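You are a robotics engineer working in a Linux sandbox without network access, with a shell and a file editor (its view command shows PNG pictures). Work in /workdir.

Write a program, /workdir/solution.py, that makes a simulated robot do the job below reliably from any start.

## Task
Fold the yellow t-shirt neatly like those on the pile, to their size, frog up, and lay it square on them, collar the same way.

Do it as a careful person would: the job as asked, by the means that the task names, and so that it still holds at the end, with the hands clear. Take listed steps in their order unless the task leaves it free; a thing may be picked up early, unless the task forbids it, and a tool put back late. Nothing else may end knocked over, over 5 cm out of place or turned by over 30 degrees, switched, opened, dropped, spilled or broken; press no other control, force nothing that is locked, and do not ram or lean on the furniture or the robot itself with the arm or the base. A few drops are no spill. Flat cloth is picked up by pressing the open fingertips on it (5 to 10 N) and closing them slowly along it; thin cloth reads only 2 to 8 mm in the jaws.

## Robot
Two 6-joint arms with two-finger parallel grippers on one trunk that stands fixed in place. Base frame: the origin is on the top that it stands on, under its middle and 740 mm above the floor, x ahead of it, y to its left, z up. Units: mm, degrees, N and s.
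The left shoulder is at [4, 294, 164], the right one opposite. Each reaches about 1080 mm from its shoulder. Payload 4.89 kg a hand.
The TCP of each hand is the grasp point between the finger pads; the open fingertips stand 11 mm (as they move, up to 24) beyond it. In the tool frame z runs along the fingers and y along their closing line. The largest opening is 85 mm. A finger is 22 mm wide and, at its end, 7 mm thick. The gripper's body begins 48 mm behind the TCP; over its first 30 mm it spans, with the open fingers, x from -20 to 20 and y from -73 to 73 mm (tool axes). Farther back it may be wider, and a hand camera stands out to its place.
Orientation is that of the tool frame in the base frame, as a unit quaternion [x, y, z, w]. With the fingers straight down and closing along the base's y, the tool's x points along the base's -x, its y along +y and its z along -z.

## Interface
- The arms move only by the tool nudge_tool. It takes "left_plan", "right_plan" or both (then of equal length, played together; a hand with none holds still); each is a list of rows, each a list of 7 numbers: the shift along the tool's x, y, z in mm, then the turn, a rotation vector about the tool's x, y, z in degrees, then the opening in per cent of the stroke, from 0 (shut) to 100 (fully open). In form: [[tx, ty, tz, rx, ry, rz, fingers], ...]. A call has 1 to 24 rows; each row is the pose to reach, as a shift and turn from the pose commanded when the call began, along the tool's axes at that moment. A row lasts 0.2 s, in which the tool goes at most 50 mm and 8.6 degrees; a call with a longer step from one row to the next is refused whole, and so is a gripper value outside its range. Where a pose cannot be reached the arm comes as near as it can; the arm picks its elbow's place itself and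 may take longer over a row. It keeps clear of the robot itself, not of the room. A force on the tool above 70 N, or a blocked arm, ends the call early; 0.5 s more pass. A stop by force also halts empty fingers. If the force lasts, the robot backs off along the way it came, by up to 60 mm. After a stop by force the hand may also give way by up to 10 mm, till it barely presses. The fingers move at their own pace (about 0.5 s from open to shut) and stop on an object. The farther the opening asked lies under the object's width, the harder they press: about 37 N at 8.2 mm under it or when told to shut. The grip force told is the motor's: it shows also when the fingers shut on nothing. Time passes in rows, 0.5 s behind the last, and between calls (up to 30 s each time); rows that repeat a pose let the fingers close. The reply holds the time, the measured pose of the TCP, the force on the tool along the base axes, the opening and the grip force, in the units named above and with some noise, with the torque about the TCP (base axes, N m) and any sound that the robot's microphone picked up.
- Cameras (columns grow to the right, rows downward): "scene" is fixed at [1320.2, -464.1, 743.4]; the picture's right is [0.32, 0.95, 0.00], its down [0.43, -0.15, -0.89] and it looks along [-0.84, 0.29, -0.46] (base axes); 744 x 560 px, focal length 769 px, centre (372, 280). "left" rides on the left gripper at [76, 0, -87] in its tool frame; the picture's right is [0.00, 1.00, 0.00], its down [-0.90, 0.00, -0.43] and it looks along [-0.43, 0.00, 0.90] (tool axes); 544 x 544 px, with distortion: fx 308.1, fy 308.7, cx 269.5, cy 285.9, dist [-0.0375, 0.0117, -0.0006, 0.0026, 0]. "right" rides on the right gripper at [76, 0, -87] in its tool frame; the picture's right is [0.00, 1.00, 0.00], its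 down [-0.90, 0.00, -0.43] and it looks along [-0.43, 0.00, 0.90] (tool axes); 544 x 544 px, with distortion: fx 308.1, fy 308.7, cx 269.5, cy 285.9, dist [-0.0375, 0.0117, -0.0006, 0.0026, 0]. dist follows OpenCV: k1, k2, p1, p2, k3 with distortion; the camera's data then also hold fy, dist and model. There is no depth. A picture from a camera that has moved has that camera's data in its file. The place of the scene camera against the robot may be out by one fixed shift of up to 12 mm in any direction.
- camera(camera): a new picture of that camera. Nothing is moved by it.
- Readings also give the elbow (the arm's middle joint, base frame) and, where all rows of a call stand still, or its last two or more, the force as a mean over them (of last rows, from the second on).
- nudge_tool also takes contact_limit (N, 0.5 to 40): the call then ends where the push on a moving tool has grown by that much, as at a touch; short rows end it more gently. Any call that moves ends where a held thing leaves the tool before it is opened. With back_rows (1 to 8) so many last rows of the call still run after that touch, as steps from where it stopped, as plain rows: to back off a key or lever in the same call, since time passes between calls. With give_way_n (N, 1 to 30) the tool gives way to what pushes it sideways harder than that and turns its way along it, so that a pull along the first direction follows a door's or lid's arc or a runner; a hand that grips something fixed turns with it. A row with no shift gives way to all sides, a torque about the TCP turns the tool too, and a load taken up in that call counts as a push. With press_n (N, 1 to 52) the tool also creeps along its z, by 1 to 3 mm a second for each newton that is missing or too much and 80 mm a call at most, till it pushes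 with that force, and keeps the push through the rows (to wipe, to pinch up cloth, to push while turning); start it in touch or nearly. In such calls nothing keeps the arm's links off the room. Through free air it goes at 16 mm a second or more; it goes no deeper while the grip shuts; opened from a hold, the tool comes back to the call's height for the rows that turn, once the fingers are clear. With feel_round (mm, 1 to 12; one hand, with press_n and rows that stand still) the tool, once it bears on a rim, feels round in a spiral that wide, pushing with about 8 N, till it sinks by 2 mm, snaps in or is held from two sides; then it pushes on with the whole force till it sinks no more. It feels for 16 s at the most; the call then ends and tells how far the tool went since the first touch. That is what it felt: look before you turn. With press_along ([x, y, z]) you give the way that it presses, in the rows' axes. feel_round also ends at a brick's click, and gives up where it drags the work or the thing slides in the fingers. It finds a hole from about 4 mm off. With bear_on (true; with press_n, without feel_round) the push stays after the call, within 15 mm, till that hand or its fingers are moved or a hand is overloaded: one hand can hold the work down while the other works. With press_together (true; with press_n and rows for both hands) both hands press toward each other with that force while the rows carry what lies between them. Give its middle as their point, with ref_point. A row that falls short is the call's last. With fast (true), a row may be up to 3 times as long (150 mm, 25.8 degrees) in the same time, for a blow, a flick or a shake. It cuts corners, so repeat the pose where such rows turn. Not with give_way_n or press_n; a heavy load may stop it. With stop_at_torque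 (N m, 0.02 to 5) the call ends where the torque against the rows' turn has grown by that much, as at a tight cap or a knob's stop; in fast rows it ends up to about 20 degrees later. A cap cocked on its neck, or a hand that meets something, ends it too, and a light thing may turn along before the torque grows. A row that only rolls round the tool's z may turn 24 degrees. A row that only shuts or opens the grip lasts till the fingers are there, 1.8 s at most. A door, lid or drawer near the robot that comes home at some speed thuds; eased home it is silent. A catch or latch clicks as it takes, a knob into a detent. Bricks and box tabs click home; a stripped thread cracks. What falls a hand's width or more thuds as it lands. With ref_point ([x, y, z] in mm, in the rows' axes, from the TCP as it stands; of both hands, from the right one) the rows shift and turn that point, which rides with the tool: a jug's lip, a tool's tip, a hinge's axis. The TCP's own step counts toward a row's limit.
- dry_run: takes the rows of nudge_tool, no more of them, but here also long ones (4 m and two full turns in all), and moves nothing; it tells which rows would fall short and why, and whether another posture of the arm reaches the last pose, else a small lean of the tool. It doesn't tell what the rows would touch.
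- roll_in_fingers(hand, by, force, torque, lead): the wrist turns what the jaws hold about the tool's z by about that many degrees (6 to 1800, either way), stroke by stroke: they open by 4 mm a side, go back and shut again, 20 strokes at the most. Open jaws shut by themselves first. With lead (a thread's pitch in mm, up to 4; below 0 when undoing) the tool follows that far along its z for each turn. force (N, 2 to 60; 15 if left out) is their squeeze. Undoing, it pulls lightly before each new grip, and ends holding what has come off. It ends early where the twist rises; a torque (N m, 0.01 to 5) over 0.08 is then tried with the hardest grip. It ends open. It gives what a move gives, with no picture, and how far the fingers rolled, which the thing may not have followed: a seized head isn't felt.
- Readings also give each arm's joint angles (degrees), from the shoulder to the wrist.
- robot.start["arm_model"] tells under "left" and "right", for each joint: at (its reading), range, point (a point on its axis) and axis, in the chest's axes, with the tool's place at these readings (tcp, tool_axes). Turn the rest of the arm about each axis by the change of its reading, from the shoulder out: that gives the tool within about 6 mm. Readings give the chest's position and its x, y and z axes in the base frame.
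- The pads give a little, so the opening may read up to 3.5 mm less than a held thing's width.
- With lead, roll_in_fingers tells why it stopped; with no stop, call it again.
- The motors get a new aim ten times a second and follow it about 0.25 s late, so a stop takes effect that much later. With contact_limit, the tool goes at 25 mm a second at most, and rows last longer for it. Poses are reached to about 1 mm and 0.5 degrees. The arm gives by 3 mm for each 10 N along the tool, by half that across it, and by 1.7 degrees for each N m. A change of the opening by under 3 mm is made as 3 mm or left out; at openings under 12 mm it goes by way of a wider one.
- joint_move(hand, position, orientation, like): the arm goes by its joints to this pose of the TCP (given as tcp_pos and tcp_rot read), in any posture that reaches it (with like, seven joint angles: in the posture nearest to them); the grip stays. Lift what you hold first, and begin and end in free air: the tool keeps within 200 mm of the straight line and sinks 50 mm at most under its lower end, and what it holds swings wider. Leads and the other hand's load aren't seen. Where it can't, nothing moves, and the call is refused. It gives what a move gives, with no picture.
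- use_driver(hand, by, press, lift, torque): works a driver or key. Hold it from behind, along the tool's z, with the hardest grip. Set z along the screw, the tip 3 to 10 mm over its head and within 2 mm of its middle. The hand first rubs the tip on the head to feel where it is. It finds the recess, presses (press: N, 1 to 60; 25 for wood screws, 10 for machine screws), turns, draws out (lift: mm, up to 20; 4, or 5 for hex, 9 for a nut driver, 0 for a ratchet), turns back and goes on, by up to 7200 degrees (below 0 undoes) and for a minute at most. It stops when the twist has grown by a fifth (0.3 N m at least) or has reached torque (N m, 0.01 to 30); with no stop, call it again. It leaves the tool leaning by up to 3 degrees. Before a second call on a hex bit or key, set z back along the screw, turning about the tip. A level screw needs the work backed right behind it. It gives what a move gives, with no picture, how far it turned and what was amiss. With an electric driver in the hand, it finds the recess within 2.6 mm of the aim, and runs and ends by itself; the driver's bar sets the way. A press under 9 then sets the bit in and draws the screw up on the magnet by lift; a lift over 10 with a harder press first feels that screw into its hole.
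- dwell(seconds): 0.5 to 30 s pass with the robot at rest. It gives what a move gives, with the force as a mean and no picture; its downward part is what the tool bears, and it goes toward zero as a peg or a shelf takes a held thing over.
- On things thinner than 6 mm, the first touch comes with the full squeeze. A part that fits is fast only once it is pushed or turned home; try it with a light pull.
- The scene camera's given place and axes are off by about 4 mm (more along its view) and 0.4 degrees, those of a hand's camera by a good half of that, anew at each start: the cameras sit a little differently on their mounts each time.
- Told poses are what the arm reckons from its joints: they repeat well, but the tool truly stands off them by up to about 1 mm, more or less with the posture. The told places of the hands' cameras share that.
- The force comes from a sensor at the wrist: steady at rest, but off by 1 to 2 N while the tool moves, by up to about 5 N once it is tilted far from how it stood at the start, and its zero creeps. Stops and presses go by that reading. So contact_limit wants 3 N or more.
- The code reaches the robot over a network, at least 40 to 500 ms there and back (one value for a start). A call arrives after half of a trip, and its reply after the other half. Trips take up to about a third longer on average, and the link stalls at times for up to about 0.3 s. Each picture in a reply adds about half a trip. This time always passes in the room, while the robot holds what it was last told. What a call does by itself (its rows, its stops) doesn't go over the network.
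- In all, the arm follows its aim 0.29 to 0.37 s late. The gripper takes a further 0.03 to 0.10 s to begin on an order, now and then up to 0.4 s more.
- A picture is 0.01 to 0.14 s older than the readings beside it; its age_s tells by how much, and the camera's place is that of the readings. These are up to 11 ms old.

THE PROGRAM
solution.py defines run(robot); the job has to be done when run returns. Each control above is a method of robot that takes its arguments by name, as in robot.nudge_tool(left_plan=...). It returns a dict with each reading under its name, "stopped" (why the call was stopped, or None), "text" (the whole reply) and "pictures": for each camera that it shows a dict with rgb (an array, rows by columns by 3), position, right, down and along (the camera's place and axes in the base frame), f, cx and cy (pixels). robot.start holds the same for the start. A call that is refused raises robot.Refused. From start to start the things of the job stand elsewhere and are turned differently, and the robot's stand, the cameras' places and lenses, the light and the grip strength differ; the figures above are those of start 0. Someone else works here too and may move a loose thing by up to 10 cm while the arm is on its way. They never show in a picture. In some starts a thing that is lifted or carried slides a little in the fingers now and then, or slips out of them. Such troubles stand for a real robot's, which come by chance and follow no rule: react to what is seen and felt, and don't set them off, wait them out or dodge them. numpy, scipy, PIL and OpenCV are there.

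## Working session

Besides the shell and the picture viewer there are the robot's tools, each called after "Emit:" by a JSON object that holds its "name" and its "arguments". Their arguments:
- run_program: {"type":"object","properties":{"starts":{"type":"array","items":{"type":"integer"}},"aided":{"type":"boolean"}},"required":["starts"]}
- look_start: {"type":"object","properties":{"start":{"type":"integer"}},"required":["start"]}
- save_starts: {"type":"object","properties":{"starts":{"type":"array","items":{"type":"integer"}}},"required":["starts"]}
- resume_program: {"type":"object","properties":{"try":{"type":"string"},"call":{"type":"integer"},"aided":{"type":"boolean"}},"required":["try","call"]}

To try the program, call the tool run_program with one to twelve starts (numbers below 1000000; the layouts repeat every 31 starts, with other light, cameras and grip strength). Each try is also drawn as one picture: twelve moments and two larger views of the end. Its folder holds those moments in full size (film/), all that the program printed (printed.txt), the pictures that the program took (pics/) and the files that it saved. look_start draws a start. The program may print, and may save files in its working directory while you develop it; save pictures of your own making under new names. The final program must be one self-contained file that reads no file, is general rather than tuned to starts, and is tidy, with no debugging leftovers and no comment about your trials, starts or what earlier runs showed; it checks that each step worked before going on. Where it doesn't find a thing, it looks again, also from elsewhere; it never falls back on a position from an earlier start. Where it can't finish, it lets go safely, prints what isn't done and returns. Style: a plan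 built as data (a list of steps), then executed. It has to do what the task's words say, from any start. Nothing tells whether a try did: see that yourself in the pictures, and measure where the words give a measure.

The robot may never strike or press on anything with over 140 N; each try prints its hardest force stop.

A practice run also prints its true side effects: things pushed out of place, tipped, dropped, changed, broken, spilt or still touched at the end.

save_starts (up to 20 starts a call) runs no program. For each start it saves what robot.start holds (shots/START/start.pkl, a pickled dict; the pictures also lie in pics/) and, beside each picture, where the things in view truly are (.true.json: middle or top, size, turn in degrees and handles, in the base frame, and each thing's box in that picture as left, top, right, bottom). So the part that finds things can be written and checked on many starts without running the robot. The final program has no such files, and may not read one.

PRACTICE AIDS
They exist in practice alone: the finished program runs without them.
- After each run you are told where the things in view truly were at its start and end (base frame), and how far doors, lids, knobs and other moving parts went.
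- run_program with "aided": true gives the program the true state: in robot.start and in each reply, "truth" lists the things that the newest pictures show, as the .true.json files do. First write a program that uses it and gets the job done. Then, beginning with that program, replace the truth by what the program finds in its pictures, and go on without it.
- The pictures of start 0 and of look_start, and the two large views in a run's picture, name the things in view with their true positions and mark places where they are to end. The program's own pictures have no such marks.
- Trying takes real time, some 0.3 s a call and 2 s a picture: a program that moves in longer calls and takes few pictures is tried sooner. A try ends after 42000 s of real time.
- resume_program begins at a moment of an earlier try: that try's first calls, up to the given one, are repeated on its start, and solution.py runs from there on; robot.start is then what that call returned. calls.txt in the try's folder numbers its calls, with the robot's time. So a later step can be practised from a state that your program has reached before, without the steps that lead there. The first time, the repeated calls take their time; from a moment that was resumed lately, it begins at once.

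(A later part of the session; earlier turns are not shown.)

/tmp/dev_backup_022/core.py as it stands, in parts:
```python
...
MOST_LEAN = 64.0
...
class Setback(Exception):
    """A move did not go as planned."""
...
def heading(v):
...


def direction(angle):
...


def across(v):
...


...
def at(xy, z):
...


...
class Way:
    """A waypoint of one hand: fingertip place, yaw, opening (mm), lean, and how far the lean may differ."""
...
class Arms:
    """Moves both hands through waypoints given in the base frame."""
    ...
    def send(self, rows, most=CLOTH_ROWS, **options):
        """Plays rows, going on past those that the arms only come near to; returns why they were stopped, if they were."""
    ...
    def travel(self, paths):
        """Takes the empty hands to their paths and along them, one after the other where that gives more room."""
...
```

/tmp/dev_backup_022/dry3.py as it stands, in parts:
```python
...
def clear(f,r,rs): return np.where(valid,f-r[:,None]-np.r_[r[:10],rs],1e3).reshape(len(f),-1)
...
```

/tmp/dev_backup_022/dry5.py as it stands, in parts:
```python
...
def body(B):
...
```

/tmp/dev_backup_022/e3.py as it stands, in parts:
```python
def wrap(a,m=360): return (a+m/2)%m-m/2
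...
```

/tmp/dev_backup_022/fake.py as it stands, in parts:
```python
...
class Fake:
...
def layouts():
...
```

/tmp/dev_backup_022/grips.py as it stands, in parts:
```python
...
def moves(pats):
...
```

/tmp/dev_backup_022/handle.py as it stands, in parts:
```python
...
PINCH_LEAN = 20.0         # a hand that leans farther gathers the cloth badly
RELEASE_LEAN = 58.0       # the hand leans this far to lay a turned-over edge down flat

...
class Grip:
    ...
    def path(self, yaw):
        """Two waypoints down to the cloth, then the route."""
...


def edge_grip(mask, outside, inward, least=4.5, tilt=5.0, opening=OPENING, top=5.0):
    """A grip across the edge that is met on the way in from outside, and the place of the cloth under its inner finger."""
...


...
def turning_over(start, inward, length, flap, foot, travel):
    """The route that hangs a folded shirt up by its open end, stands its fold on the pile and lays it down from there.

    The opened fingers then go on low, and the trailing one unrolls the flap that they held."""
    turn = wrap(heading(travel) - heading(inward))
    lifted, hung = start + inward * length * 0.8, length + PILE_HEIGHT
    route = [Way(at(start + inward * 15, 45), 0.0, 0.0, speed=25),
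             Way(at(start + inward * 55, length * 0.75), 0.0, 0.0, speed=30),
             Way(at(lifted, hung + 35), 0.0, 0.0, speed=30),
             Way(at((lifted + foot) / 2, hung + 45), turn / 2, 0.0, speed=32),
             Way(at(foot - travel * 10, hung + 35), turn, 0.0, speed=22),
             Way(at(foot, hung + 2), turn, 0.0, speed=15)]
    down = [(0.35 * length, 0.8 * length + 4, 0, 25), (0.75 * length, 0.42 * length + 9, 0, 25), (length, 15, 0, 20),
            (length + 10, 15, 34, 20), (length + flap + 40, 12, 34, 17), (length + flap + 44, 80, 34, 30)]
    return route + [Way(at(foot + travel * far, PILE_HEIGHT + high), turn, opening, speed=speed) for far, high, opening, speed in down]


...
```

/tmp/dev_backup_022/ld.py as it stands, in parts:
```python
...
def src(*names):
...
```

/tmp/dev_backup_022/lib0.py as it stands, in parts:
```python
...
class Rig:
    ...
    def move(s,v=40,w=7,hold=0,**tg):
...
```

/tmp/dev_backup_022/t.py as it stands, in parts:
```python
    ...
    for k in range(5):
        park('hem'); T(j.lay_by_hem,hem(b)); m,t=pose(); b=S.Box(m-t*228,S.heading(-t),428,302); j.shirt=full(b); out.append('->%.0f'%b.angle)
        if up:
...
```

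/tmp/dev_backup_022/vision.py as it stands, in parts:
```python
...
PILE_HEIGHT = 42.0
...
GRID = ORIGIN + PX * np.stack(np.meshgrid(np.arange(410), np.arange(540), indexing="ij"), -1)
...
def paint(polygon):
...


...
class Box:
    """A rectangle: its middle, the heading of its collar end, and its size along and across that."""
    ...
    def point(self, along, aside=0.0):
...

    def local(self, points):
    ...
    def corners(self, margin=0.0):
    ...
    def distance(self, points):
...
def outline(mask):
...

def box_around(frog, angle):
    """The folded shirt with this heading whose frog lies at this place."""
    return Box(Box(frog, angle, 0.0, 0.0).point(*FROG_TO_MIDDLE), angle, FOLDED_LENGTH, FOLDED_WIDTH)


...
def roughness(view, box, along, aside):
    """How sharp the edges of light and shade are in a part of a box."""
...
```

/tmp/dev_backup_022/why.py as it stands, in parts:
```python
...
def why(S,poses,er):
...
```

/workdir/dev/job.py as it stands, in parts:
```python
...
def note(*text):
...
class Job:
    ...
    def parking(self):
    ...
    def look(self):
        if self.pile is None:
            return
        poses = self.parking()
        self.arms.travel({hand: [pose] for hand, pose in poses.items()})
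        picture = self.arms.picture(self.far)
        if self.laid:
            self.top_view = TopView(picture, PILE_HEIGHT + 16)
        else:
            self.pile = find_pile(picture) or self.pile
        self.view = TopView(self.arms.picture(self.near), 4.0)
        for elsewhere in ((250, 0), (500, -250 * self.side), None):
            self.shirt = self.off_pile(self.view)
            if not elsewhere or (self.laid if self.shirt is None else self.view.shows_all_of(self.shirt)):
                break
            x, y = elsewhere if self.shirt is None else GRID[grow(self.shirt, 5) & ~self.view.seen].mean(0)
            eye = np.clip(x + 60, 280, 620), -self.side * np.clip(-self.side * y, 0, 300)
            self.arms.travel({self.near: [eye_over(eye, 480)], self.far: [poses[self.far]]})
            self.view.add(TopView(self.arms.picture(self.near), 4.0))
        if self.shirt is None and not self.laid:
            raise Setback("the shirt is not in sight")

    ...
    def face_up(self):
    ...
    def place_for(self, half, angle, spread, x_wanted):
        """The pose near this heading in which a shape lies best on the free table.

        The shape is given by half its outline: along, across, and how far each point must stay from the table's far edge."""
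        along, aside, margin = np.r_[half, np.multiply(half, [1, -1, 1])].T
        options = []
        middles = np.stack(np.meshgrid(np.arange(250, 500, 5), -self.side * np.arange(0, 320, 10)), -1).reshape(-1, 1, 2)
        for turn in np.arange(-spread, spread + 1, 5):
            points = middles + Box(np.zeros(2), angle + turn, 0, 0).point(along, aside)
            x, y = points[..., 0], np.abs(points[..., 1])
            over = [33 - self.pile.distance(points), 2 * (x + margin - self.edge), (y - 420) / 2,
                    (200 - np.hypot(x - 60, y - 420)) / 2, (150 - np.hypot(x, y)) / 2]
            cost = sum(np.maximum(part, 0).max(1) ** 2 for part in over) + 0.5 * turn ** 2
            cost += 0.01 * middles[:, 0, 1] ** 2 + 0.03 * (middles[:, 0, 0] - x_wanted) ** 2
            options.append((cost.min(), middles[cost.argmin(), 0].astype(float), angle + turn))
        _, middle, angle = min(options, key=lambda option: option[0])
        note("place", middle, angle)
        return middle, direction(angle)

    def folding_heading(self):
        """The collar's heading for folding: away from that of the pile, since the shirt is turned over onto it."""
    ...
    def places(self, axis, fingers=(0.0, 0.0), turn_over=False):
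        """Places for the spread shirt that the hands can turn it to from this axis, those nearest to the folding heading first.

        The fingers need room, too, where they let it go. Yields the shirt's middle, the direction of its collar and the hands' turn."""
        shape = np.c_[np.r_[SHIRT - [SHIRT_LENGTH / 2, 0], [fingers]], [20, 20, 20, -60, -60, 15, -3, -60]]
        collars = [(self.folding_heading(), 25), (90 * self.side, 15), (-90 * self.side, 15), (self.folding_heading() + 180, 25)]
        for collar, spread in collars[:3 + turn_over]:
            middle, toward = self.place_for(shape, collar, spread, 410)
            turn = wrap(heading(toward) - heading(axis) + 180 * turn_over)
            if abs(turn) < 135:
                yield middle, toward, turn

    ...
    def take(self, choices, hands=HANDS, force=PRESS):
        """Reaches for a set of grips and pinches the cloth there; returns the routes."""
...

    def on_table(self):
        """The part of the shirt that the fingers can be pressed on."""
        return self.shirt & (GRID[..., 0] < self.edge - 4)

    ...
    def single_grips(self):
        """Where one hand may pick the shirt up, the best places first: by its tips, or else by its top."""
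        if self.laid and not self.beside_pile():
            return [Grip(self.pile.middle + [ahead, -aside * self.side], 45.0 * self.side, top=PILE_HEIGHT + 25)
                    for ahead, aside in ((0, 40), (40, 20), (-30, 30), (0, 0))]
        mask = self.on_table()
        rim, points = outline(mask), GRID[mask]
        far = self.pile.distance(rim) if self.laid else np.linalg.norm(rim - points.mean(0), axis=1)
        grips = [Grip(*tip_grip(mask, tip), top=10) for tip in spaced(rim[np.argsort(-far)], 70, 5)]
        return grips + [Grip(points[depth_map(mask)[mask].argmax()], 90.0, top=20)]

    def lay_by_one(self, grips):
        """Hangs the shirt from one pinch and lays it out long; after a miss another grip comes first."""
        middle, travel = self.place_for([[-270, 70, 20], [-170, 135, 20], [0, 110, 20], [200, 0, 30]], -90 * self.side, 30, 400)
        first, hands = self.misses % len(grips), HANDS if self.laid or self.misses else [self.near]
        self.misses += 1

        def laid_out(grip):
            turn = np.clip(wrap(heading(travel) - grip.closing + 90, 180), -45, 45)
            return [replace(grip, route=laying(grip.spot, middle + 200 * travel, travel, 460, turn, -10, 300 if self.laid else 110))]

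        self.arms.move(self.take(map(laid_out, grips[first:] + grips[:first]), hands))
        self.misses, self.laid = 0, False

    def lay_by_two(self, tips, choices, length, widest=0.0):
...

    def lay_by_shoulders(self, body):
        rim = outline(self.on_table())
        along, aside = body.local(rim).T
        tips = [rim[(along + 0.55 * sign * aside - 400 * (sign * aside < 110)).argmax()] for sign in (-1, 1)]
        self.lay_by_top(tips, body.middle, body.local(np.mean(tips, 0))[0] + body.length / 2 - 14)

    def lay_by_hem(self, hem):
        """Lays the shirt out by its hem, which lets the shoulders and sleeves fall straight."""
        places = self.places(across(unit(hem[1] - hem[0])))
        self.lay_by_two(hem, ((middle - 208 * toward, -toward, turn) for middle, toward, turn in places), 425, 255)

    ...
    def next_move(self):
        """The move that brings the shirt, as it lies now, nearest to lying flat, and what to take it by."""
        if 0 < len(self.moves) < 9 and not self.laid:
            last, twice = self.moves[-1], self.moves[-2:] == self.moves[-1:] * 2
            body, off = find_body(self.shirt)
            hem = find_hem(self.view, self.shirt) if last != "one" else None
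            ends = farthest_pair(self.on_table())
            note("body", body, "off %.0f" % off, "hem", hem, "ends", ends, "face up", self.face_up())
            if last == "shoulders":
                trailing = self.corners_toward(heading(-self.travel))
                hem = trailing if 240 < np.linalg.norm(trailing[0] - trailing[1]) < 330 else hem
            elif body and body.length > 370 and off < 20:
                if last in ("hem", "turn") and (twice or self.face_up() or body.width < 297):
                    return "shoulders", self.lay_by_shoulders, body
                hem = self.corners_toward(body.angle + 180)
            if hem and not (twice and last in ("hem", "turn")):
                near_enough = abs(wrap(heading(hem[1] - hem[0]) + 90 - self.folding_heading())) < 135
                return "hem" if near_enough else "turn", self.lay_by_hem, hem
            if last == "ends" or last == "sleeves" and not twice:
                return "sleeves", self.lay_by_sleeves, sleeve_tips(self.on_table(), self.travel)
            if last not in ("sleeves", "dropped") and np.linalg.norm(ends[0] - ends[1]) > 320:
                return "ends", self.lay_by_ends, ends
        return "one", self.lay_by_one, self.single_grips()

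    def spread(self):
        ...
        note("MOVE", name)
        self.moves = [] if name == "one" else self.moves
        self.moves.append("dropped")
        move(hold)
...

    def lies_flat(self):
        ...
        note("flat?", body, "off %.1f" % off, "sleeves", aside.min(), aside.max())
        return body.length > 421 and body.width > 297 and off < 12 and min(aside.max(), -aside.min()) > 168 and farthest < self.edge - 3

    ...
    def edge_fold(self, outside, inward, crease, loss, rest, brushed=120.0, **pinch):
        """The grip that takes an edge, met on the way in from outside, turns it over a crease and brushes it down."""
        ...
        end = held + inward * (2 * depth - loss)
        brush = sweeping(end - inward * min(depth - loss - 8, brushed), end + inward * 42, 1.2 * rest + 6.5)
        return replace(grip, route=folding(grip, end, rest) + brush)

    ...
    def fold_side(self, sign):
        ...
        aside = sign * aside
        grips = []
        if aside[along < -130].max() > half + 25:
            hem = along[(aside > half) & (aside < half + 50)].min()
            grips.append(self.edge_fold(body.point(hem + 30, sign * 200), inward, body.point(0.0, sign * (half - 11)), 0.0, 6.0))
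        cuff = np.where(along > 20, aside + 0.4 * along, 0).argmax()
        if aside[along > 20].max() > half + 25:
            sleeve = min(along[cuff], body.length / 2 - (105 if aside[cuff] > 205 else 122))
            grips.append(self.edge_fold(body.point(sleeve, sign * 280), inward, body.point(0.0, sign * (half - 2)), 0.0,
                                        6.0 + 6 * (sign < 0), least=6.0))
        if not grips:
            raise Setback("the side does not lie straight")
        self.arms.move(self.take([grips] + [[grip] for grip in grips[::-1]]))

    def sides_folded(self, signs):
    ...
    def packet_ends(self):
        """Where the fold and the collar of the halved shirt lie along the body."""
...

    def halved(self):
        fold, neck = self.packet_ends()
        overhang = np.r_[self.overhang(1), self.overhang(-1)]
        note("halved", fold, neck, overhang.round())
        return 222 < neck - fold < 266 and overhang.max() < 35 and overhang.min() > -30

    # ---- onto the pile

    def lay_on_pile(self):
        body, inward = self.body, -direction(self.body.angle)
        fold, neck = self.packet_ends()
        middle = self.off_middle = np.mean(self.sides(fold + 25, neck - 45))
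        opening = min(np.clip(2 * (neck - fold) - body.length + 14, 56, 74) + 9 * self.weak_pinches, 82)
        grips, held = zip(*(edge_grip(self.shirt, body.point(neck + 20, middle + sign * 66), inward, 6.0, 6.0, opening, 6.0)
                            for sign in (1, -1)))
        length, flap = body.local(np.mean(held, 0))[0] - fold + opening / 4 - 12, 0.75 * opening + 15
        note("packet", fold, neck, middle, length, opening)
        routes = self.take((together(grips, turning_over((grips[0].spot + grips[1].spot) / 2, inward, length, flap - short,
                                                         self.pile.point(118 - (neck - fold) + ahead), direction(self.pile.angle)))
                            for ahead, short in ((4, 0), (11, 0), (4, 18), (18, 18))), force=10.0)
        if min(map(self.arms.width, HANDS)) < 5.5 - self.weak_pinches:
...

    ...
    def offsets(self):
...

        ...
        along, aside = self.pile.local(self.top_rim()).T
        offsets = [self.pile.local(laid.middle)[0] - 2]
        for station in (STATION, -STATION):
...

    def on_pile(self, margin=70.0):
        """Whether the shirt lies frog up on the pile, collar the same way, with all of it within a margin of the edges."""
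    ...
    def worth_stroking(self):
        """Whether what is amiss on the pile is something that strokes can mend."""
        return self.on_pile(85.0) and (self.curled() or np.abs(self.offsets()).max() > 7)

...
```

View /workdir/view/a.png

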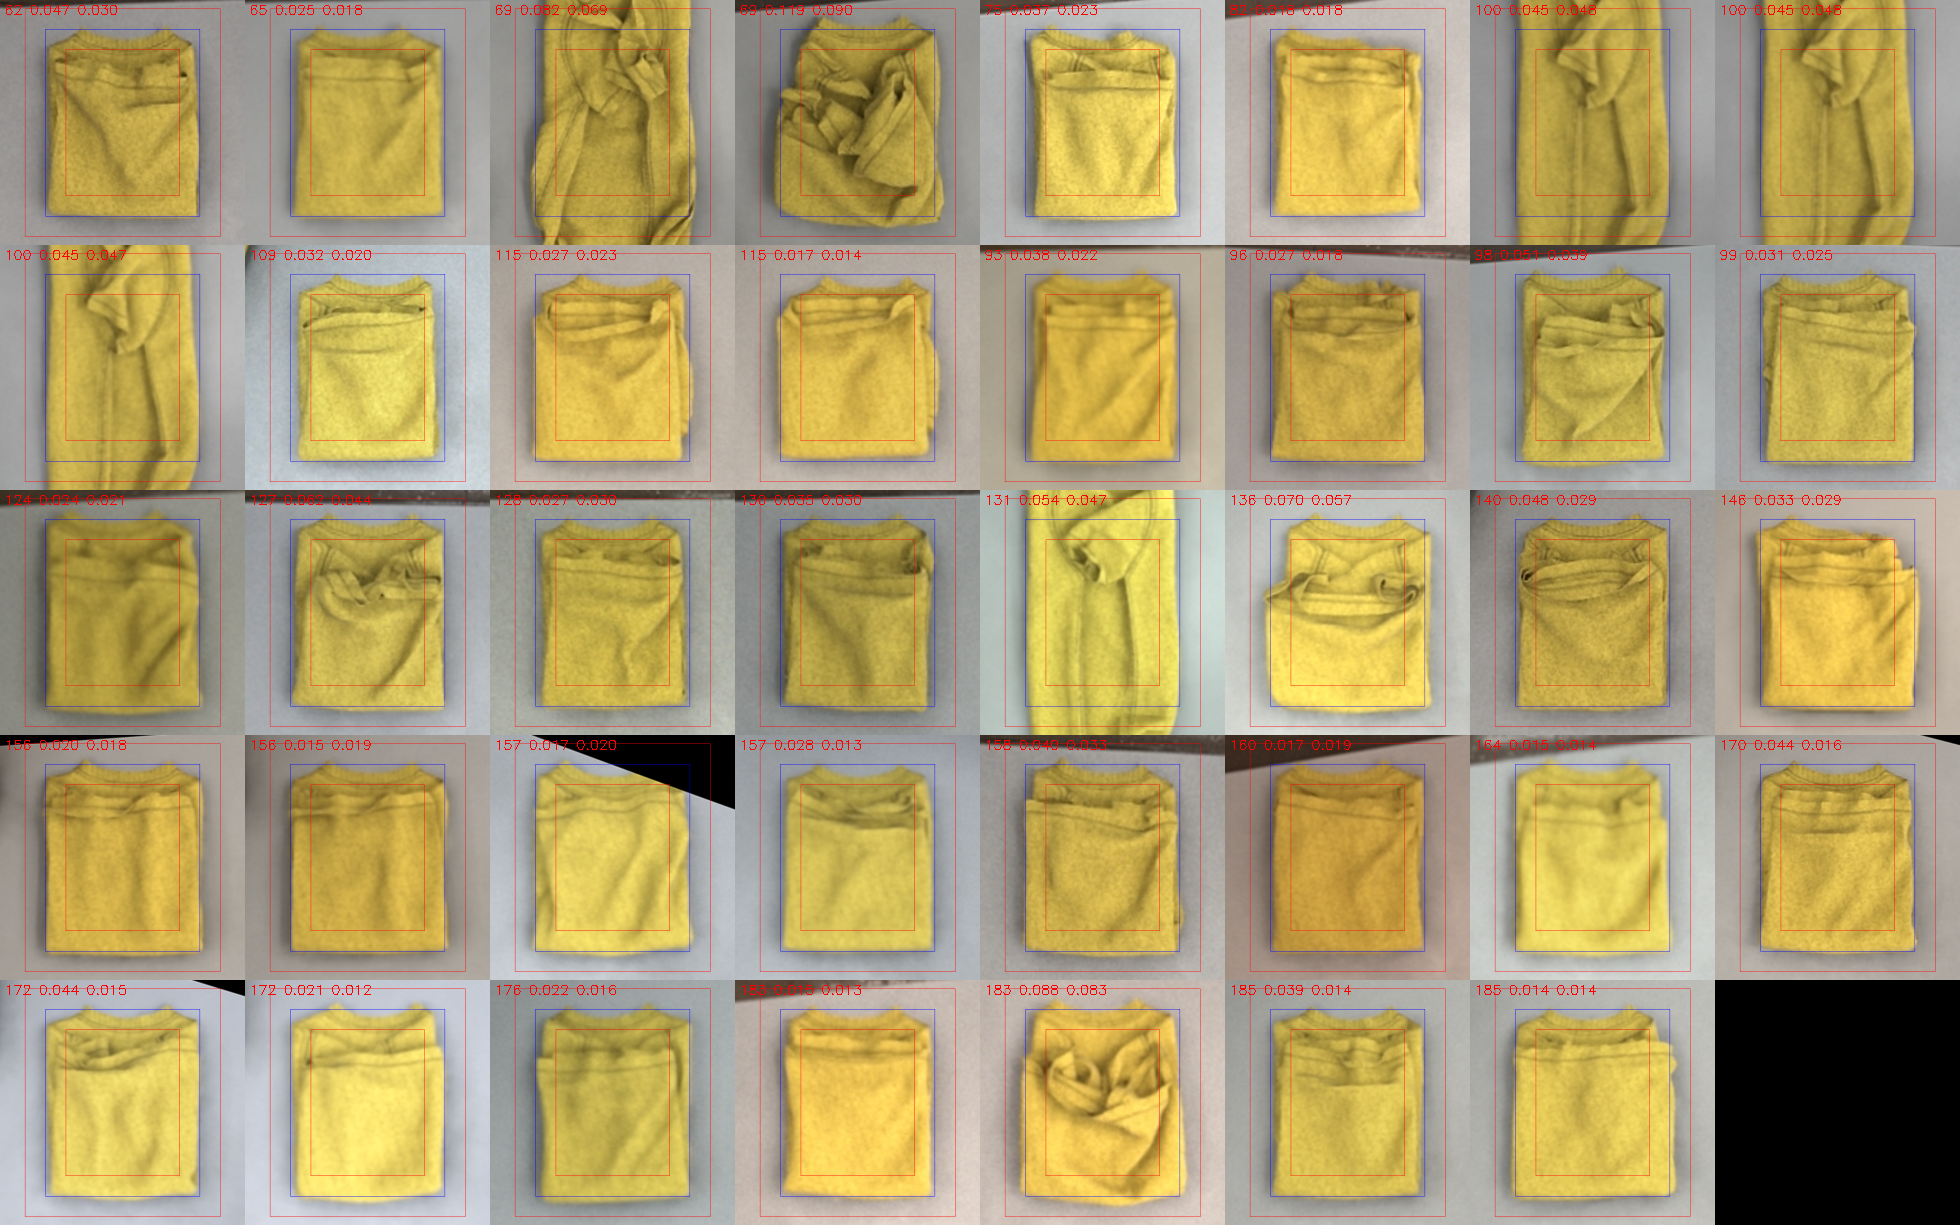

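```bash
cd /workdir; cp -r dev /tmp/dev_backup_022b; python3 - <<'E'
import re
p='dev/job.py'; s=open(p).read()
def rep(a,b,cnt=1):
    global s
    assert s.count(a)==cnt,(a,s.count(a))
    s=s.replace(a,b)
# placement
rep("""            over = [33 - self.pile.distance(points), 2 * (x + margin - self.edge), (y - 420) / 2,
                    (200 - np.hypot(x - 60, y - 420)) / 2, (150 - np.hypot(x, y)) / 2]""",
"""            over = [33 - self.pile.distance(points), 2 * (x + margin - self.edge), (x + margin + 16 - self.edge) / 3,
                    (y - 420) / 2, (200 - np.hypot(x - 60, y - 420)) / 2, (150 - np.hypot(x, y)) / 2]""")
rep("[20, 20, 20, -60, -60, 15, -3, -60]","[20, 20, 20, -60, -60, 10, -8, -60]")
rep("(middle - 208 * toward, -toward, turn)","(middle - 216 * toward, -toward, turn)")
rep("and farthest < self.edge - 3","and farthest < self.edge + 10")
rep('''    def on_table(self):
        """The part of the shirt that the fingers can be pressed on."""
        return self.shirt & (GRID[..., 0] < self.edge - 4)''','''    def on_table(self, margin=4.0):
        """The part of the shirt that the fingers can be pressed on."""
        return self.shirt & (GRID[..., 0] < self.edge - margin)''')
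# single grips
rep('''        far = self.pile.distance(rim) if self.laid else np.linalg.norm(rim - points.mean(0), axis=1)
''','''        if self.laid:
            far = self.pile.distance(rim)
        elif self.moves in (["one"], ["off"]):
            far = -rim @ self.travel
        else:
            far = np.linalg.norm(rim - points.mean(0), axis=1)
''')
rep('''        self.misses, self.laid = 0, False
''','''        self.misses, self.laid, self.travel = 0, False, travel
''')
rep('''    def lay_by_shoulders(self, body):
        rim = outline(self.on_table())
        along, aside = body.local(rim).T
        tips = [rim[(along + 0.55 * sign * aside - 400 * (sign * aside < 110)).argmax()] for sign in (-1, 1)]
''','''    def upper_tips(self, body, outward):
        """The tip on each side of a body's upper half that stands out most in a way so far outward of straight up."""
        rim = outline(self.on_table())
        along, aside = body.local(rim).T
        return [rim[(along + outward * sign * aside - 900 * ((sign * aside < 110) | (along < 0))).argmax()] for sign in (-1, 1)]

    def lay_by_shoulders(self, body):
        tips = self.upper_tips(body, 0.55)
''')
rep('''        if 0 < len(self.moves) < 9 and not self.laid:
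''','''        if self.laid:
            return "off", self.lay_by_one, self.single_grips()
        if 0 < len(self.moves) < 9 and self.moves != ["off"] and self.moves[-2:] != ["dropped"] * 2:
''')
rep('''                if last in ("hem", "turn") and (twice or self.face_up() or body.width < 297):
                    return "shoulders", self.lay_by_shoulders, body
''','''                if last in ("hem", "turn") and (twice or self.face_up() or body.width < 297):
                    if body.width < 292 or "shoulders" in self.moves[-3:]:
                        return "sleeves", self.lay_by_sleeves, self.upper_tips(body, 4.0) + [body.point(-body.length / 2)]
                    return "shoulders", self.lay_by_shoulders, body
''')
rep('''        self.moves = [] if name == "one" else self.moves
''','''        self.moves = [] if name in ("one", "off") else self.moves
''')
# side folds
rep('''        grips = []
        if aside[along < -130].max() > half + 25:
            hem = along[(aside > half) & (aside < half + 50)].min()
            grips.append(self.edge_fold(body.point(hem + 30, sign * 200), inward, body.point(0.0, sign * (half - 11)), 0.0, 6.0))
''','''        lower, upper = [], []
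        if aside[along < -130].max() > half + 25:
            hem = along[(aside > half) & (aside < half + 50)].min()
            lower = [self.edge_fold(body.point(hem + up, sign * 200), inward, body.point(0.0, sign * (half - 11)), 0.0, 6.0)
                     for up in (30, 50, 70, 90)]
''')
rep('''            grips.append(self.edge_fold(body.point(sleeve, sign * 280), inward, body.point(0.0, sign * (half - 2)), 0.0,
                                        6.0 + 6 * (sign < 0), least=6.0))
        if not grips:
            raise Setback("the side does not lie straight")
        self.arms.move(self.take([grips] + [[grip] for grip in grips[::-1]]))
''','''            upper = [self.edge_fold(body.point(sleeve, sign * 280), inward, body.point(0.0, sign * (half - 2)), 0.0,
                                    6.0 + 6 * (sign < 0), least=6.0)]
        if not lower + upper:
            raise Setback("the side does not lie straight")
        self.arms.move(self.take([*itertools.product(lower[:2], upper), *zip(upper + lower)]))
''')
rep("1.2 * rest + 6.5)","1.3 * rest + 6)")
rep('''    def halved(self):
        fold, neck = self.packet_ends()
        overhang = np.r_[self.overhang(1), self.overhang(-1)]
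        note("halved", fold, neck, overhang.round())
        return 222 < neck - fold < 266 and overhang.max() < 35 and overhang.min() > -30
''','''    def halved(self):
        """Whether the shirt lies folded in half with its hem flat; follows it if it has turned on the table."""
        packet = least_box(self.shirt, self.body.angle)
        if packet.length < 280 and abs(packet.angle - self.body.angle) > 4:
            self.body = replace(self.body, middle=packet.point((packet.length - self.body.length) / 2), angle=packet.angle)
        fold, neck = self.packet_ends()
        overhang = np.r_[self.overhang(1), self.overhang(-1)]
        rough = roughness(self.view, self.body, (neck - 150, neck - 95), (-72, 72))
        note("halved", fold, neck, overhang.round(), "%.3f" % rough, packet, self.body)
        return 218 < neck - fold < 262 and overhang.max() < 35 and overhang.min() > -30 and rough < 0.052
''')
rep('''        grips, held = zip(*(edge_grip(self.shirt, body.point(neck + 20, middle + sign * 66), inward, 6.0, 6.0, opening, 6.0)
                            for sign in (1, -1)))
        length, flap = body.local(np.mean(held, 0))[0] - fold + opening / 4 - 12, 0.75 * opening + 15
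''','''        grips, held = zip(*(edge_grip(self.on_table(-2), body.point(neck + 20, middle + sign * 66), inward, 6.0, 6.0, opening, 6.0)
                            for sign in (1, -1)))
        pinched = body.local(np.mean(held, 0))[0] + opening / 4
        length, flap = pinched - fold - 12, neck - pinched - 8
''')
rep("self.pile.point(118 - (neck - fold) + ahead)","self.pile.point(111 - (neck - fold) + ahead)")
rep("((4, 0), (11, 0), (4, 18), (18, 18))","((0, 0), (11, 0), (18, 0), (0, 18), (25, 18))")
rep("self.pile.local(laid.middle)[0] - 2]","self.pile.local(laid.middle)[0] - 4]")
rep("self.on_pile(85.0) and","self.on_pile(55.0) and")
open(p,'w').write(s)
p='dev/vision.py'; s=open(p).read()
rep('''def box_around(frog, angle):''','''def least_box(mask, angle):
    """The least rectangle round a mask, with its collar end near this heading."""
    rim = outline(mask)
    middle, _, turn = cv2.minAreaRect(rim.astype(np.float32))
    box = Box(np.array(middle), angle + wrap(turn - angle, 90), 0.0, 0.0)
    return Box(box.middle, box.angle, *np.ptp(box.local(rim), axis=0))


def box_around(frog, angle):''')
open(p,'w').write(s)
E
awk '/STEP turn the shirt/{p=1} /^on pile/{if(p)exit} p' runs/022_start158/log.txt | grep -v " pic " | cut -c1-150
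grep -h "^packet" runs/022*/log.txt | awk '{P=$3-$2; print P, $5, $6, "flap new", P-$5-12-8, "old", 0.75*$6+15}'
```

```text
STEP turn the shirt over onto the pile
packet -31.395010034319657 204.58663256131774 0.6215127736693447 154.8799834871478 58.80221214465274
take 1 strain 0 {'left': (array([585.,  45.]), -89), 'right': (array([578.6, -87.1]), 91)}
#61 t=158.1 (+7.3) real=39 rows=15  
      left tip [584.1  44.7  10.3] yaw -89 lean [6.3 5.1] F [0.1, 0.3, 1.0] w 59.7 gf 0.0
      right tip [579.2 -89.3  10.6] yaw 91 lean [ 6.2 -4.7] F [-0.4, -0.9, 1.0] w 59.7 gf 0.3
#62 t=160.5 (+2.4) real=221 rows=4 {'press_n': 10.0} 
      left tip [583.3  41.1   5.4] yaw -89 lean [6.3 5.4] F [-3.3, -0.5, 15.0] w 18.1 gf 5.4
      right tip [578.7 -85.7   6.1] yaw 91 lean [ 6.3 -4.7] F [-3.2, -1.8, 14.5] w 17.6 gf 5.6
#63 t=162.3 (+1.8) real=274 rows=4  
      left tip [583.6  42.5   5.8] yaw -90 lean [6.1 5.5] F [-0.1, -1.6, 13.9] w 7.3 gf 27.3
      right tip [579.  -86.6   6.6] yaw 91 lean [ 6.1 -4.9] F [-1.2, 1.9, 13.9] w 5.9 gf 26.9
#64 t=165.5 (+3.2) real=350 rows=10  
      left tip [474.8  43.8 206.2] yaw -89 lean [0.2 0. ] F [-0.5, -0.1, -0.9] w 6.5 gf 24.4
      right tip [467.8 -88.9 208.4] yaw 91 lean [ 0.2 -8.8] F [-0.3, 0.0, -0.4] w 5.7 gf 25.4
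#65 t=169.3 (+3.8) real=257 rows=10  
      left tip [480.1 262.2 235.8] yaw -105 lean [ 0.1 -0.2] F [0.6, -0.3, -0.2] w 6.5 gf 24.2
      right tip [438.4 137.3 237.6] yaw 75 lean [ 0.1 -8.9] F [0.3, -0.3, -0.1] w 5.7 gf 25.1
#66 t=172.4 (+3.1) real=324 rows=10  
      left tip [413.  345.4 156.5] yaw -109 lean [0.1 0.1] F [0.5, 0.2, 1.0] w 6.5 gf 23.8
      right tip [362.5 224.7 157.5] yaw 71 lean [ 0.2 -8.6] F [0.2, -0.7, 0.3] w 5.7 gf 25.4
#67 t=176.3 (+3.9) real=377 rows=10  
      left tip [322.9 377.   62.3] yaw -109 lean [9.2 0.1] F [0.0, 0.7, 0.4] w 33.5 gf 0.4
      right tip [272.9 257.   67.7] yaw 71 lean [27.  -8.8] F [-0.9, -2.8, 1.8] w 34.0 gf 0.0
#68 t=179.1 (+2.8) real=198 rows=10   right hand out of reach, approached as far as the arm can: row 9 (row 9: the arm would meet the other arm; short
      left tip [236.8 407.6 109.2] yaw -109 lean [ 17.9 -15.2] F [-0.2, 1.5, -0.1] w 33.5 gf 0.1
      right tip [187.2 286.5 104.4] yaw 71 lean [57.8 -8.5] F [-1.5, -4.4, -0.1] w 34.0 gf 0.5
#69 t=180.3 (+1.2) real=63 rows=1  
      left tip [235.1 407.9 133.6] yaw -109 lean [ 18.1 -17.6] F [-0.3, 1.3, -0.1] w 33.5 gf 0.1
      right tip [185.3 287.7 144.8] yaw 71 lean [62.6 -9.1] F [-1.8, -5.1, -0.2] w 34.0 gf 0.5
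#70 t=184.5 (+4.2) real=184 rows=16  
      left tip [418.9 301.4 397.7] yaw 0 lean [12.4  0.4] F [-0.8, 1.0, -0.1] w 85.3 gf 0.1
      right tip [ 490.  -152.9  542.2] yaw -0 lean [12.1 -0.2] F [-0.4, -0.8, 0.8] w 85.3 gf 0.0
238.891 158.4762437470144 58.55237356732806 flap new 60.4143 old 58.9143
233.509 149.75876064944657 65.0 flap new 63.75 old 63.75
235.982 154.8799834871478 58.80221214465274 flap new 61.1017 old 59.1017
232.706 157.7056298329159 56.0 flap new 55 old 57
236.907 156.32480405498603 60.10971538532982 flap new 60.5823 old 60.0823
230.769 153.769471014349 56.0 flap new 57 old 57
240.887 155.78931961399883 60.797288855327565 flap new 65.098 old 60.598
240.785 157.650331775086 64.84563259814291 flap new 63.1342 old 63.6342
238.641 161.64106699550825 56.0 flap new 57 old 57
232.61 155.11034148685184 56.0 flap new 57.5 old 57
247.57 155.56969300842806 74.0 flap new 72 old 70.5
231.461 154.9606110707233 56.0 flap new 56.5 old 57
233.984 155.98449775657863 56.0 flap new 58 old 57
```

```bash
cd /workdir; cat > dev/tr.py <<'E'
# tr.py [layouts]: the transfer alone: room and leans low over the pile
import sys; sys.path.insert(0,'/workdir/dev')
from fake import *
from why import why
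np.set_printoptions(precision=0,suppress=True,linewidth=250)
S=src("core.py","vision.py","handle.py","job.py")
out=[]; args=[a for a in sys.argv[1:] if a.isdigit()]
S.note=lambda *a: out.append(' '.join(map(str,a))[:16]) if str(a[0]).startswith('take') else None
def play(self,plan,**o):
    rows,room,c=plan
    if room<0: out.append('ROOM %.0f'%room+(why(S,rows,self.space) if '-v' in sys.argv else ''))
    if J.laid:
        for h,r in rows.items():
            k=np.arange(len(r))>len(r)//2; low=k&(r[:,2]<75); t=S.direction(J.pile.angle)
            out.append('%s fwd %.0f..%.0f side %.0f'%(h[0],(r[low,5:]@t).min(),(r[low,5:]@t).max(),np.abs(r[low,5:]@S.across(t)).max()))
    e=self.send(rows,**o)
S.Arms.play=play
oa=S.assign
def assign(*a):
    r=oa(*a); out.append('r%.0f'%r[0]); return r
S.assign=assign
for n,(p,sh,edge) in layouts().items():
    if p is None or (args and str(n) not in args): continue
    out.clear(); f=Fake(n); J=j=S.Job(f)
    j.pile=S.Box(np.array(p[:2],float),p[2],214,182); j.side=np.sign(p[1]); j.edge=edge; j.arms.space.side[j.near]+=70
    if j.side<0: j.arms.space.front=788
    j.arms.travel({h:[w] for h,w in j.parking().items()})
    m,t,_=next(j.places(S.direction(j.folding_heading()))); b=j.body=S.Box(m,S.heading(t),428,302)
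    j.shirt=S.paint(S.Box(b.point(88.),b.angle,232,180).corners()); j.arms.width=lambda h:6.
    try: j.lay_on_pile()
    except S.Setback as e: out.append('SETBACK %s'%e)
    print(n,np.array(p),edge,m,round(b.angle),' '.join(out),flush=True)
E
(python3 dev/tr.py $(seq 0 15) > /tmp/a.txt &  python3 dev/tr.py $(seq 16 30) > /tmp/b.txt; wait); cat /tmp/a.txt /tmp/b.txt
```

```text
0 [307 285 214] 643 [420. -10.] 0 r10 take 1 strain 0  l fwd -10..-1 side 18 r fwd 8..10 side 15
1 [ 163 -189    1] 700 [410.  50.] 175 r-16 r-13 r-10 r-16 r2 take 5 strain 0  ROOM -2 l fwd 0..0 side 0 r fwd -0..11 side 9
3 [342. 301. 160.] 643 [415. -30.] 0 r4 take 1 strain 0  l fwd -20..0 side 3 r fwd -54..-10 side 10
4 [309. 293. 162.] 643 [410.  -0.] 0 r5 take 1 strain 0  ROOM -1 l fwd -23..-7 side 12 r fwd -57..-18 side 4
5 [372. 277. 175.] 600 [380. -30.] -10 r9 take 1 strain 0  l fwd -9..0 side 1 r fwd -10..-1 side 9
6 [284 313 202] 643 [410.   0.] 0 r4 take 1 strain 0  l fwd -15..-1 side 35 r fwd 9..13 side 33
7 [212. 213. 155.] 545 [335. -80.] 0 r3 take 1 strain 0  l fwd -48..-10 side 17 r fwd -32..-4 side 25
8 [374. 317. 198.] 643 [410. -20.] 0 r12 take 1 strain 0  l fwd -6..3 side 11 r fwd 6..6 side 17
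9 [462. 187. 180.] 643 [ 420. -160.] -10 r17 take 1 strain 0  l fwd 0..0 side 0 r fwd -0..-0 side 9
10 [424. 325. 199.] 643 [420. -20.] 0 r10 take 1 strain 0  l fwd 0..1 side 2 r fwd 1..3 side 9
11 [403. 326. 196.] 643 [410. -20.] 0 r10 take 1 strain 0  l fwd -9..0 side 2 r fwd 2..3 side 10
12 [ 313. -224.   24.] 700 [390. 110.] 170 r2 take 1 strain 0  l fwd 0..0 side 0 r fwd -4..-4 side 8
13 [428. 215. 212.] 643 [ 420. -100.] -5 r15 take 1 strain 0  l fwd 0..0 side 0 r fwd 5..5 side 8
14 [403. 187. 174.] 643 [ 425. -120.] -5 r17 take 1 strain 0  l fwd 0..0 side 0 r fwd -1..-1 side 9
15 [ 285. -206.   27.] 700 [385. 140.] 170 r-2 take 1 strain 0  ROOM -2 l fwd 0..0 side 0 r fwd -4..-2 side 9
16 [ 216. -214.  -23.] 700 [435.  40.] -175 r-2 take 1 strain 0  ROOM -2 l fwd 0..0 side 0 r fwd 12..23 side 5
18 [415. 320. 193.] 643 [410. -30.] 0 r10 take 1 strain 0  l fwd 2..2 side 9 r fwd 4..4 side 18
19 [380. 233. 160.] 643 [410. -90.] 0 r12 take 1 strain 0  l fwd 0..0 side 0 r fwd -12..-3 side 8
20 [268. 255. 196.] 545 [340. -40.] 0 r8 take 1 strain 0  l fwd -19..-4 side 33 r fwd 5..16 side 26
21 [ 286 -324  -31] 700 [415.  40.] 180 r-5 r-1 take 2 strain 0  ROOM -1 l fwd -5..-5 side 8 r fwd -17..2 side 11
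22 [ 323 -313  -31] 700 [420.  70.] 180 r-1 take 1 strain 0  ROOM -1 l fwd 0..0 side 0 r fwd -20..-2 side 12
23 [294. 189. 184.] 643 [425. -90.] 0 r9 take 1 strain 0  l fwd -26..-7 side 11 r fwd 1..1 side 9
24 [ 254 -268    8] 700 [435.  20.] -170 r-0 take 1 strain 0  ROOM -1 l fwd 0..0 side 0 r fwd -1..9 side 10
25 [398. 250. 175.] 643 [420. -60.] -5 r12 take 1 strain 0  l fwd 0..0 side 0 r fwd -1..-1 side 9
26 [330. 169. 203.] 545 [ 320. -130.] -10 r11 take 1 strain 0  l fwd -17..0 side 7 r fwd 4..4 side 8
27 [417. 209. 167.] 700 [ 430. -110.] -5 r17 take 1 strain 0  l fwd 0..0 side 0 r fwd -2..-2 side 9
28 [435. 227. 163.] 700 [445. -90.] -5 r17 take 1 strain 0  l fwd 0..0 side 0 r fwd -3..-3 side 9
29 [ 281. -239.   -3.] 700 [410. 120.] 175 r-1 take 1 strain 0  ROOM -2 l fwd 0..0 side 0 r fwd 0..2 side 9
```

```bash
cd /workdir; python3 - <<'E'
p='dev/handle.py'; s=open(p).read()
a='''    return route + [Way(at(foot + travel * far, PILE_HEIGHT + high), turn, opening, speed=speed) for far, high, opening, speed in down]'''
b='''    return route + [Way(at(foot + travel * far, PILE_HEIGHT + high), turn, opening, slack=UNROLL_LEAN if high < 20 else MOST_LEAN,
                        speed=speed) for far, high, opening, speed in down]'''
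assert a in s; s=s.replace(a,b)
s=s.replace('''RELEASE_LEAN = 58.0 ''','''UNROLL_LEAN = 29.0        # a hand that leans farther over the pile drags the shirt along
RELEASE_LEAN = 58.0 ''')
open(p,'w').write(s)
p='dev/job.py'; s=open(p).read()
s=s.replace("((0, 0), (11, 0), (18, 0), (0, 18), (25, 18))","((0, 0), (11, 0), (0, 18), (0, 36), (25, 18), (0, 54), (-10, 70))")
open(p,'w').write(s)
E
(python3 dev/tr.py -v 1 3 4 6 0 > /tmp/a.txt &  python3 dev/tr.py -v 7 20 23 16 21 22 26 > /tmp/b.txt; wait); cat /tmp/a.txt /tmp/b.txt
```

```text
0 [307 285 214] 643 [420. -10.] 0 r10 take 1 strain 0  l fwd -10..-1 side 18 r fwd 8..10 side 15
1 [ 163 -189    1] 700 [410.  50.] 175 r-16 r-13 r-16 r-16 r2 take 5 strain 0  ROOM -2
     l:mast 57 @28/54 [  55. -125.  244.  -89.    0.    0.    0.]
     r:wallE -2 @26/54 [  76. -241.  245.   91.    0.   44.    8.]
     gap 9 balls 18,18 @40 [ 190. -123.  121.  -89.    0.    0.    0.] [ 191. -254.  121.   91.    0.   18.    0.]
 l fwd 0..0 side 0 r fwd -0..11 side 9
3 [342. 301. 160.] 643 [415. -30.] 0 r-18 r-33 r0 take 2 strain 0  ROOM -3
     l:wallE 9 @37/47 [ 312.  382.   57. -110.   34.    9.    0.]
     r:table 84 @0/47 [577. -96.  27.  90.   0.   3.  -7.]
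     gap -3 balls 18,18 @43 [ 257.  402.   71. -110.   34.   25.   -9.] [212. 278.  71.  70.  34.  34.  -9.]
 l fwd -28..0 side 3 r fwd -35..-3 side 8
4 [309. 293. 162.] 643 [410.  -0.] 0 r-32 r-45 r-4 r-6 r-40 r-0 take 3 strain 0  ROOM -0
     l:wallE 20 @35/43 [ 286.  370.   57. -108.    0.    9.    0.]
     r:table 84 @0/43 [571. -66.  27.  90.   0.   3.  -7.]
     gap -0 balls 18,18 @39 [ 256.  380.   54. -108.   34.    9.   -9.] [215. 254.  54.  72.  34.  27.  -9.]
 l fwd -11..-7 side 6 r fwd -28..-18 side 4
6 [284 313 202] 643 [410.   0.] 0 r-19 r-24 r-9 r2 take 3 strain 0  l fwd -10..-1 side 23 r fwd 9..10 side 25
7 [212. 213. 155.] 545 [335. -80.] 0 r-28 r-36 r-13 r2 take 2 strain 0  l fwd -24..-10 side 9 r fwd -20..-4 side 21
16 [ 216. -214.  -23.] 700 [435.  40.] -175 r-2 take 1 strain 0  ROOM -2
     l:table 85 @0/54 [269.  91.  27. -85.   0.  -3.   2.]
     r:self 3 @35/54 [ 132. -250.  179.   67.    0.   36.    0.]
     gap 7 balls 15,18 @32 [ 143. -111.  202. -113.    0.    0.    0.] [  92. -233.  202.   67.    0.   49.    7.]
 l fwd 0..0 side 0 r fwd 12..23 side 5
20 [268. 255. 196.] 545 [340. -40.] 0 r-21 r-27 r-11 r4 take 3 strain 0  l fwd -12..-4 side 22 r fwd 5..14 side 17
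21 [ 286 -324  -31] 700 [415.  40.] 180 r-5 r-1 take 2 strain 0  ROOM -1
     l:reach 68 @52/53 [ 445. -343.  122. -121.   34.    0.    9.]
     r:self 5 @29/53 [ 158. -324.  211.   59.    0.   36.    0.]
     gap 3 balls 18,18 @49 [ 442. -341.   54. -121.   34.    0.    9.] [ 374. -454.   54.   59.   34.   -9.   18.]
 l fwd -5..-5 side 8 r fwd -17..2 side 11
22 [ 323 -313  -31] 700 [420.  70.] 180 r-1 take 1 strain 0  ROOM -1
     l:reach 30 @52/53 [ 473. -326.  122. -121.   34.    0.    0.]
     r:span -1 @48/53 [ 391. -431.   54.   59.   34.  -16.    7.]
     gap 9 balls 18,18 @52 [ 473. -326.  122. -121.   34.    0.    0.] [ 405. -439.  122.   59.   34.  -18.   18.]
 l fwd 0..0 side 0 r fwd -20..-2 side 12
23 [294. 189. 184.] 643 [425. -90.] 0 r9 take 1 strain 0  l fwd -26..-7 side 11 r fwd 1..1 side 9
26 [330. 169. 203.] 545 [ 320. -130.] -10 r11 take 1 strain 0  l fwd -17..0 side 7 r fwd 4..4 side 8
```

```bash
cd /workdir; sed -i 's/UNROLL_LEAN = 29.0 /UNROLL_LEAN = 38.0 /' dev/handle.py; sed -i 's/((0, 0), (11, 0), (0, 18), (0, 36), (25, 18), (0, 54), (-10, 70))/((0, 0), (11, 0), (0, 18), (22, 18), (0, 36), (0, 54))/' dev/job.py
(python3 dev/tr.py 1 3 4 6 0 > /tmp/a.txt &  python3 dev/tr.py 7 20 23 16 21 22 26 > /tmp/b.txt; wait); cat /tmp/a.txt /tmp/b.txt; sed -i 's/b=S.Box(m-t\*228/b=S.Box(m-t*228/' dev/t.py; (python3 dev/t.py 7 26 1 0 9 > /tmp/a.txt &  python3 dev/t.py 20 5 3 21 14 > /tmp/b.txt; wait); cat /tmp/a.txt /tmp/b.txt
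```

```text
0 [307 285 214] 643 [420. -10.] 0 r10 take 1 strain 0  l fwd -10..-1 side 18 r fwd 8..10 side 15
1 [ 163 -189    1] 700 [410.  50.] 175 r-16 r-13 r-16 r1 take 4 strain 0  ROOM -5 l fwd 0..0 side 0 r fwd -0..11 side 9
3 [342. 301. 160.] 643 [415. -30.] 0 r-3 take 1 strain 0  ROOM -3 l fwd -37..0 side 4 r fwd -37..-10 side 6
4 [309. 293. 162.] 643 [410.  -0.] 0 r-19 r-30 r-9 r-24 r0 take 3 strain 0  l fwd -20..-7 side 3 r fwd -37..-18 side 4
6 [284 313 202] 643 [410.   0.] 0 r-13 r-19 r5 take 3 strain 0  l fwd -7..-1 side 32 r fwd 9..13 side 33
7 [212. 213. 155.] 545 [335. -80.] 0 r-22 r-30 r-7 r-25 r6 take 2 strain 0  l fwd -32..-10 side 5 r fwd -28..-4 side 17
16 [ 216. -214.  -23.] 700 [435.  40.] -175 r-2 take 1 strain 0  ROOM -2 l fwd 0..0 side 0 r fwd 12..23 side 5
20 [268. 255. 196.] 545 [340. -40.] 0 r4 take 1 strain 0  l fwd -21..-4 side 25 r fwd 5..14 side 17
21 [ 286 -324  -31] 700 [415.  40.] 180 r-5 r-1 take 2 strain 0  ROOM -1 l fwd -5..-5 side 8 r fwd -17..2 side 11
22 [ 323 -313  -31] 700 [420.  70.] 180 r-1 take 1 strain 0  ROOM -1 l fwd 0..0 side 0 r fwd -20..-2 side 12
23 [294. 189. 184.] 643 [425. -90.] 0 r9 take 1 strain 0  l fwd -26..-7 side 11 r fwd 1..1 side 9
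26 [330. 169. 203.] 545 [ 320. -130.] -10 r11 take 1 strain 0  l fwd -17..0 side 7 r fwd 4..4 side 8
0 [307 285 214] 643 t=227 | one r10 near | ends r13 | sleeves r9 ROOM -4 {} {'left': array([145., 195., 360., 105.]), 'right': array([ 155., -215.,  360.,   94.])} ->0 | hem r11 ->-0 | SIDES [422. -10.] -0 r9 |  r15 | half r18 | pile r8 | uncurl r11 r11 | drag r12 r12 | drag r10 r10 | drag r14 r14 | off r12 FAR | 
1 [ 163 -189    1] 700 t=224 | one r10 near | ends r9 | sleeves r8 ->180 | hem r12 ->175 | SIDES [408.  50.] 175 r9 |  r15 | half r10 | pile r-20 r-17 r-20 r-14 r-20 r-20 ROOM -8 {} {'left': array([ 301., -121.,  122.,  -89.]), 'right': array([ 303., -252.,  122.,   91.])} | uncurl r15 r15 | drag r17 r17 | drag r7 r7 | drag r6 r6 | off r7 near | 
7 [212. 213. 155.] 545 t=226 | one r10 near | ends r12 | sleeves r10 ->0 | hem r6 L15 ->-0 | SIDES [337. -80.] -0 r9 |  r2 L25 r5 L20 | half r2 | pile r-22 r-30 r-7 r-25 r6 | uncurl r8 r8 | drag r8 r8 | drag r12 r12 | drag r11 r11 | off r10 near | 
9 [462. 187. 180.] 643 t=216 | one r10 near | ends r8 | sleeves r13 ->-10 | hem r11 L15 ->-10 | SIDES [ 422. -160.] -10 r9 |  r0 L35 r6 L30 r10 near | half r7 | pile r17 | uncurl r24 r24 | drag r14 r14 | drag r14 r14 | drag r14 r14 | off r7 FAR | 
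26 [330. 169. 203.] 545 t=229 | one r10 near | ends r11 | sleeves r9 ->-10 | hem r9 L30 r5 L30 r9 L30 ->-10 | SIDES [ 322. -130.] -10 r9 |  r-23 r-14 L25 r5 FAR ROOM -5 {} {'left': array([421., -87.,  87., -10.]), 'right': array([ 400., -420.,  260.,    0.])} | half r2 | pile r11 | uncurl r17 r17 | drag r12 r12 | drag r12 r12 | drag r11 r11 | off r8 FAR | 
3 [342. 301. 160.] 643 t=221 | one r10 near | ends r13 | sleeves r9 ->0 | hem r11 ->-0 | SIDES [417. -30.] -0 r15 |  r15 | half r18 | pile r-3 ROOM -3 {} {'left': array([ 238.,  409.,  122., -110.]), 'right': array([193., 285., 122.,  70.])} | uncurl r10 r10 ROOM -6 {'most': 21} {'left': array([413., 301., 396.,   0.]), 'right': array([ 491., -150.,  541.,    0.])} | drag r11 r11 | drag r13 r13 | drag r12 r12 | off r13 FAR | 
5 [372. 277. 175.] 600 t=217 | one r10 near | ends r12 | sleeves r9 ->-10 | hem r14 ->-10 | SIDES [382. -30.] -10 r10 |  r15 | half r15 | pile r10 | uncurl r21 r21 | drag r14 r14 | drag r14 r14 | drag r14 r14 | off r8 FAR | 
14 [403. 187. 174.] 643 t=218 | one r10 near | ends r14 | sleeves r7 ->-5 | hem r13 ->-5 | SIDES [ 427. -120.] -5 r9 |  r10 | half r17 | pile r17 | uncurl r17 r17 | drag r14 r14 | drag r14 r14 | drag r14 r14 | off r7 FAR | 
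20 [268. 255. 196.] 545 t=235 | one r10 near | ends r12 | sleeves r7 ROOM -5 {} {'left': array([ 65., 167., 360., 105.]), 'right': array([  75., -247.,  360.,   94.])} ->0 | hem r10 ->-0 | SIDES [342. -40.] -0 r14 L15 |  r12 | half r11 | pile r4 | uncurl r10 r10 | drag r16 r16 | drag r13 r13 | drag r14 r14 | off r10 FAR | 
21 [ 286 -324  -31] 700 t=229 | one r10 near | ends r17 | sleeves r12 ->180 | hem r11 ->180 | SIDES [413.  40.] 180 r9 |  r15 | half r18 | pile r0 ROOM -0 {} {'left': array([ 436., -337.,  122., -121.]), 'right': array([ 368., -450.,  122.,   59.])} | uncurl r1 r33 FAR r14 FAR | drag r-5 r50 FAR r8 FAR | drag r4 r20 FAR r10 FAR | drag r5 r18 FAR r8 FAR | off r29 FAR | 
```

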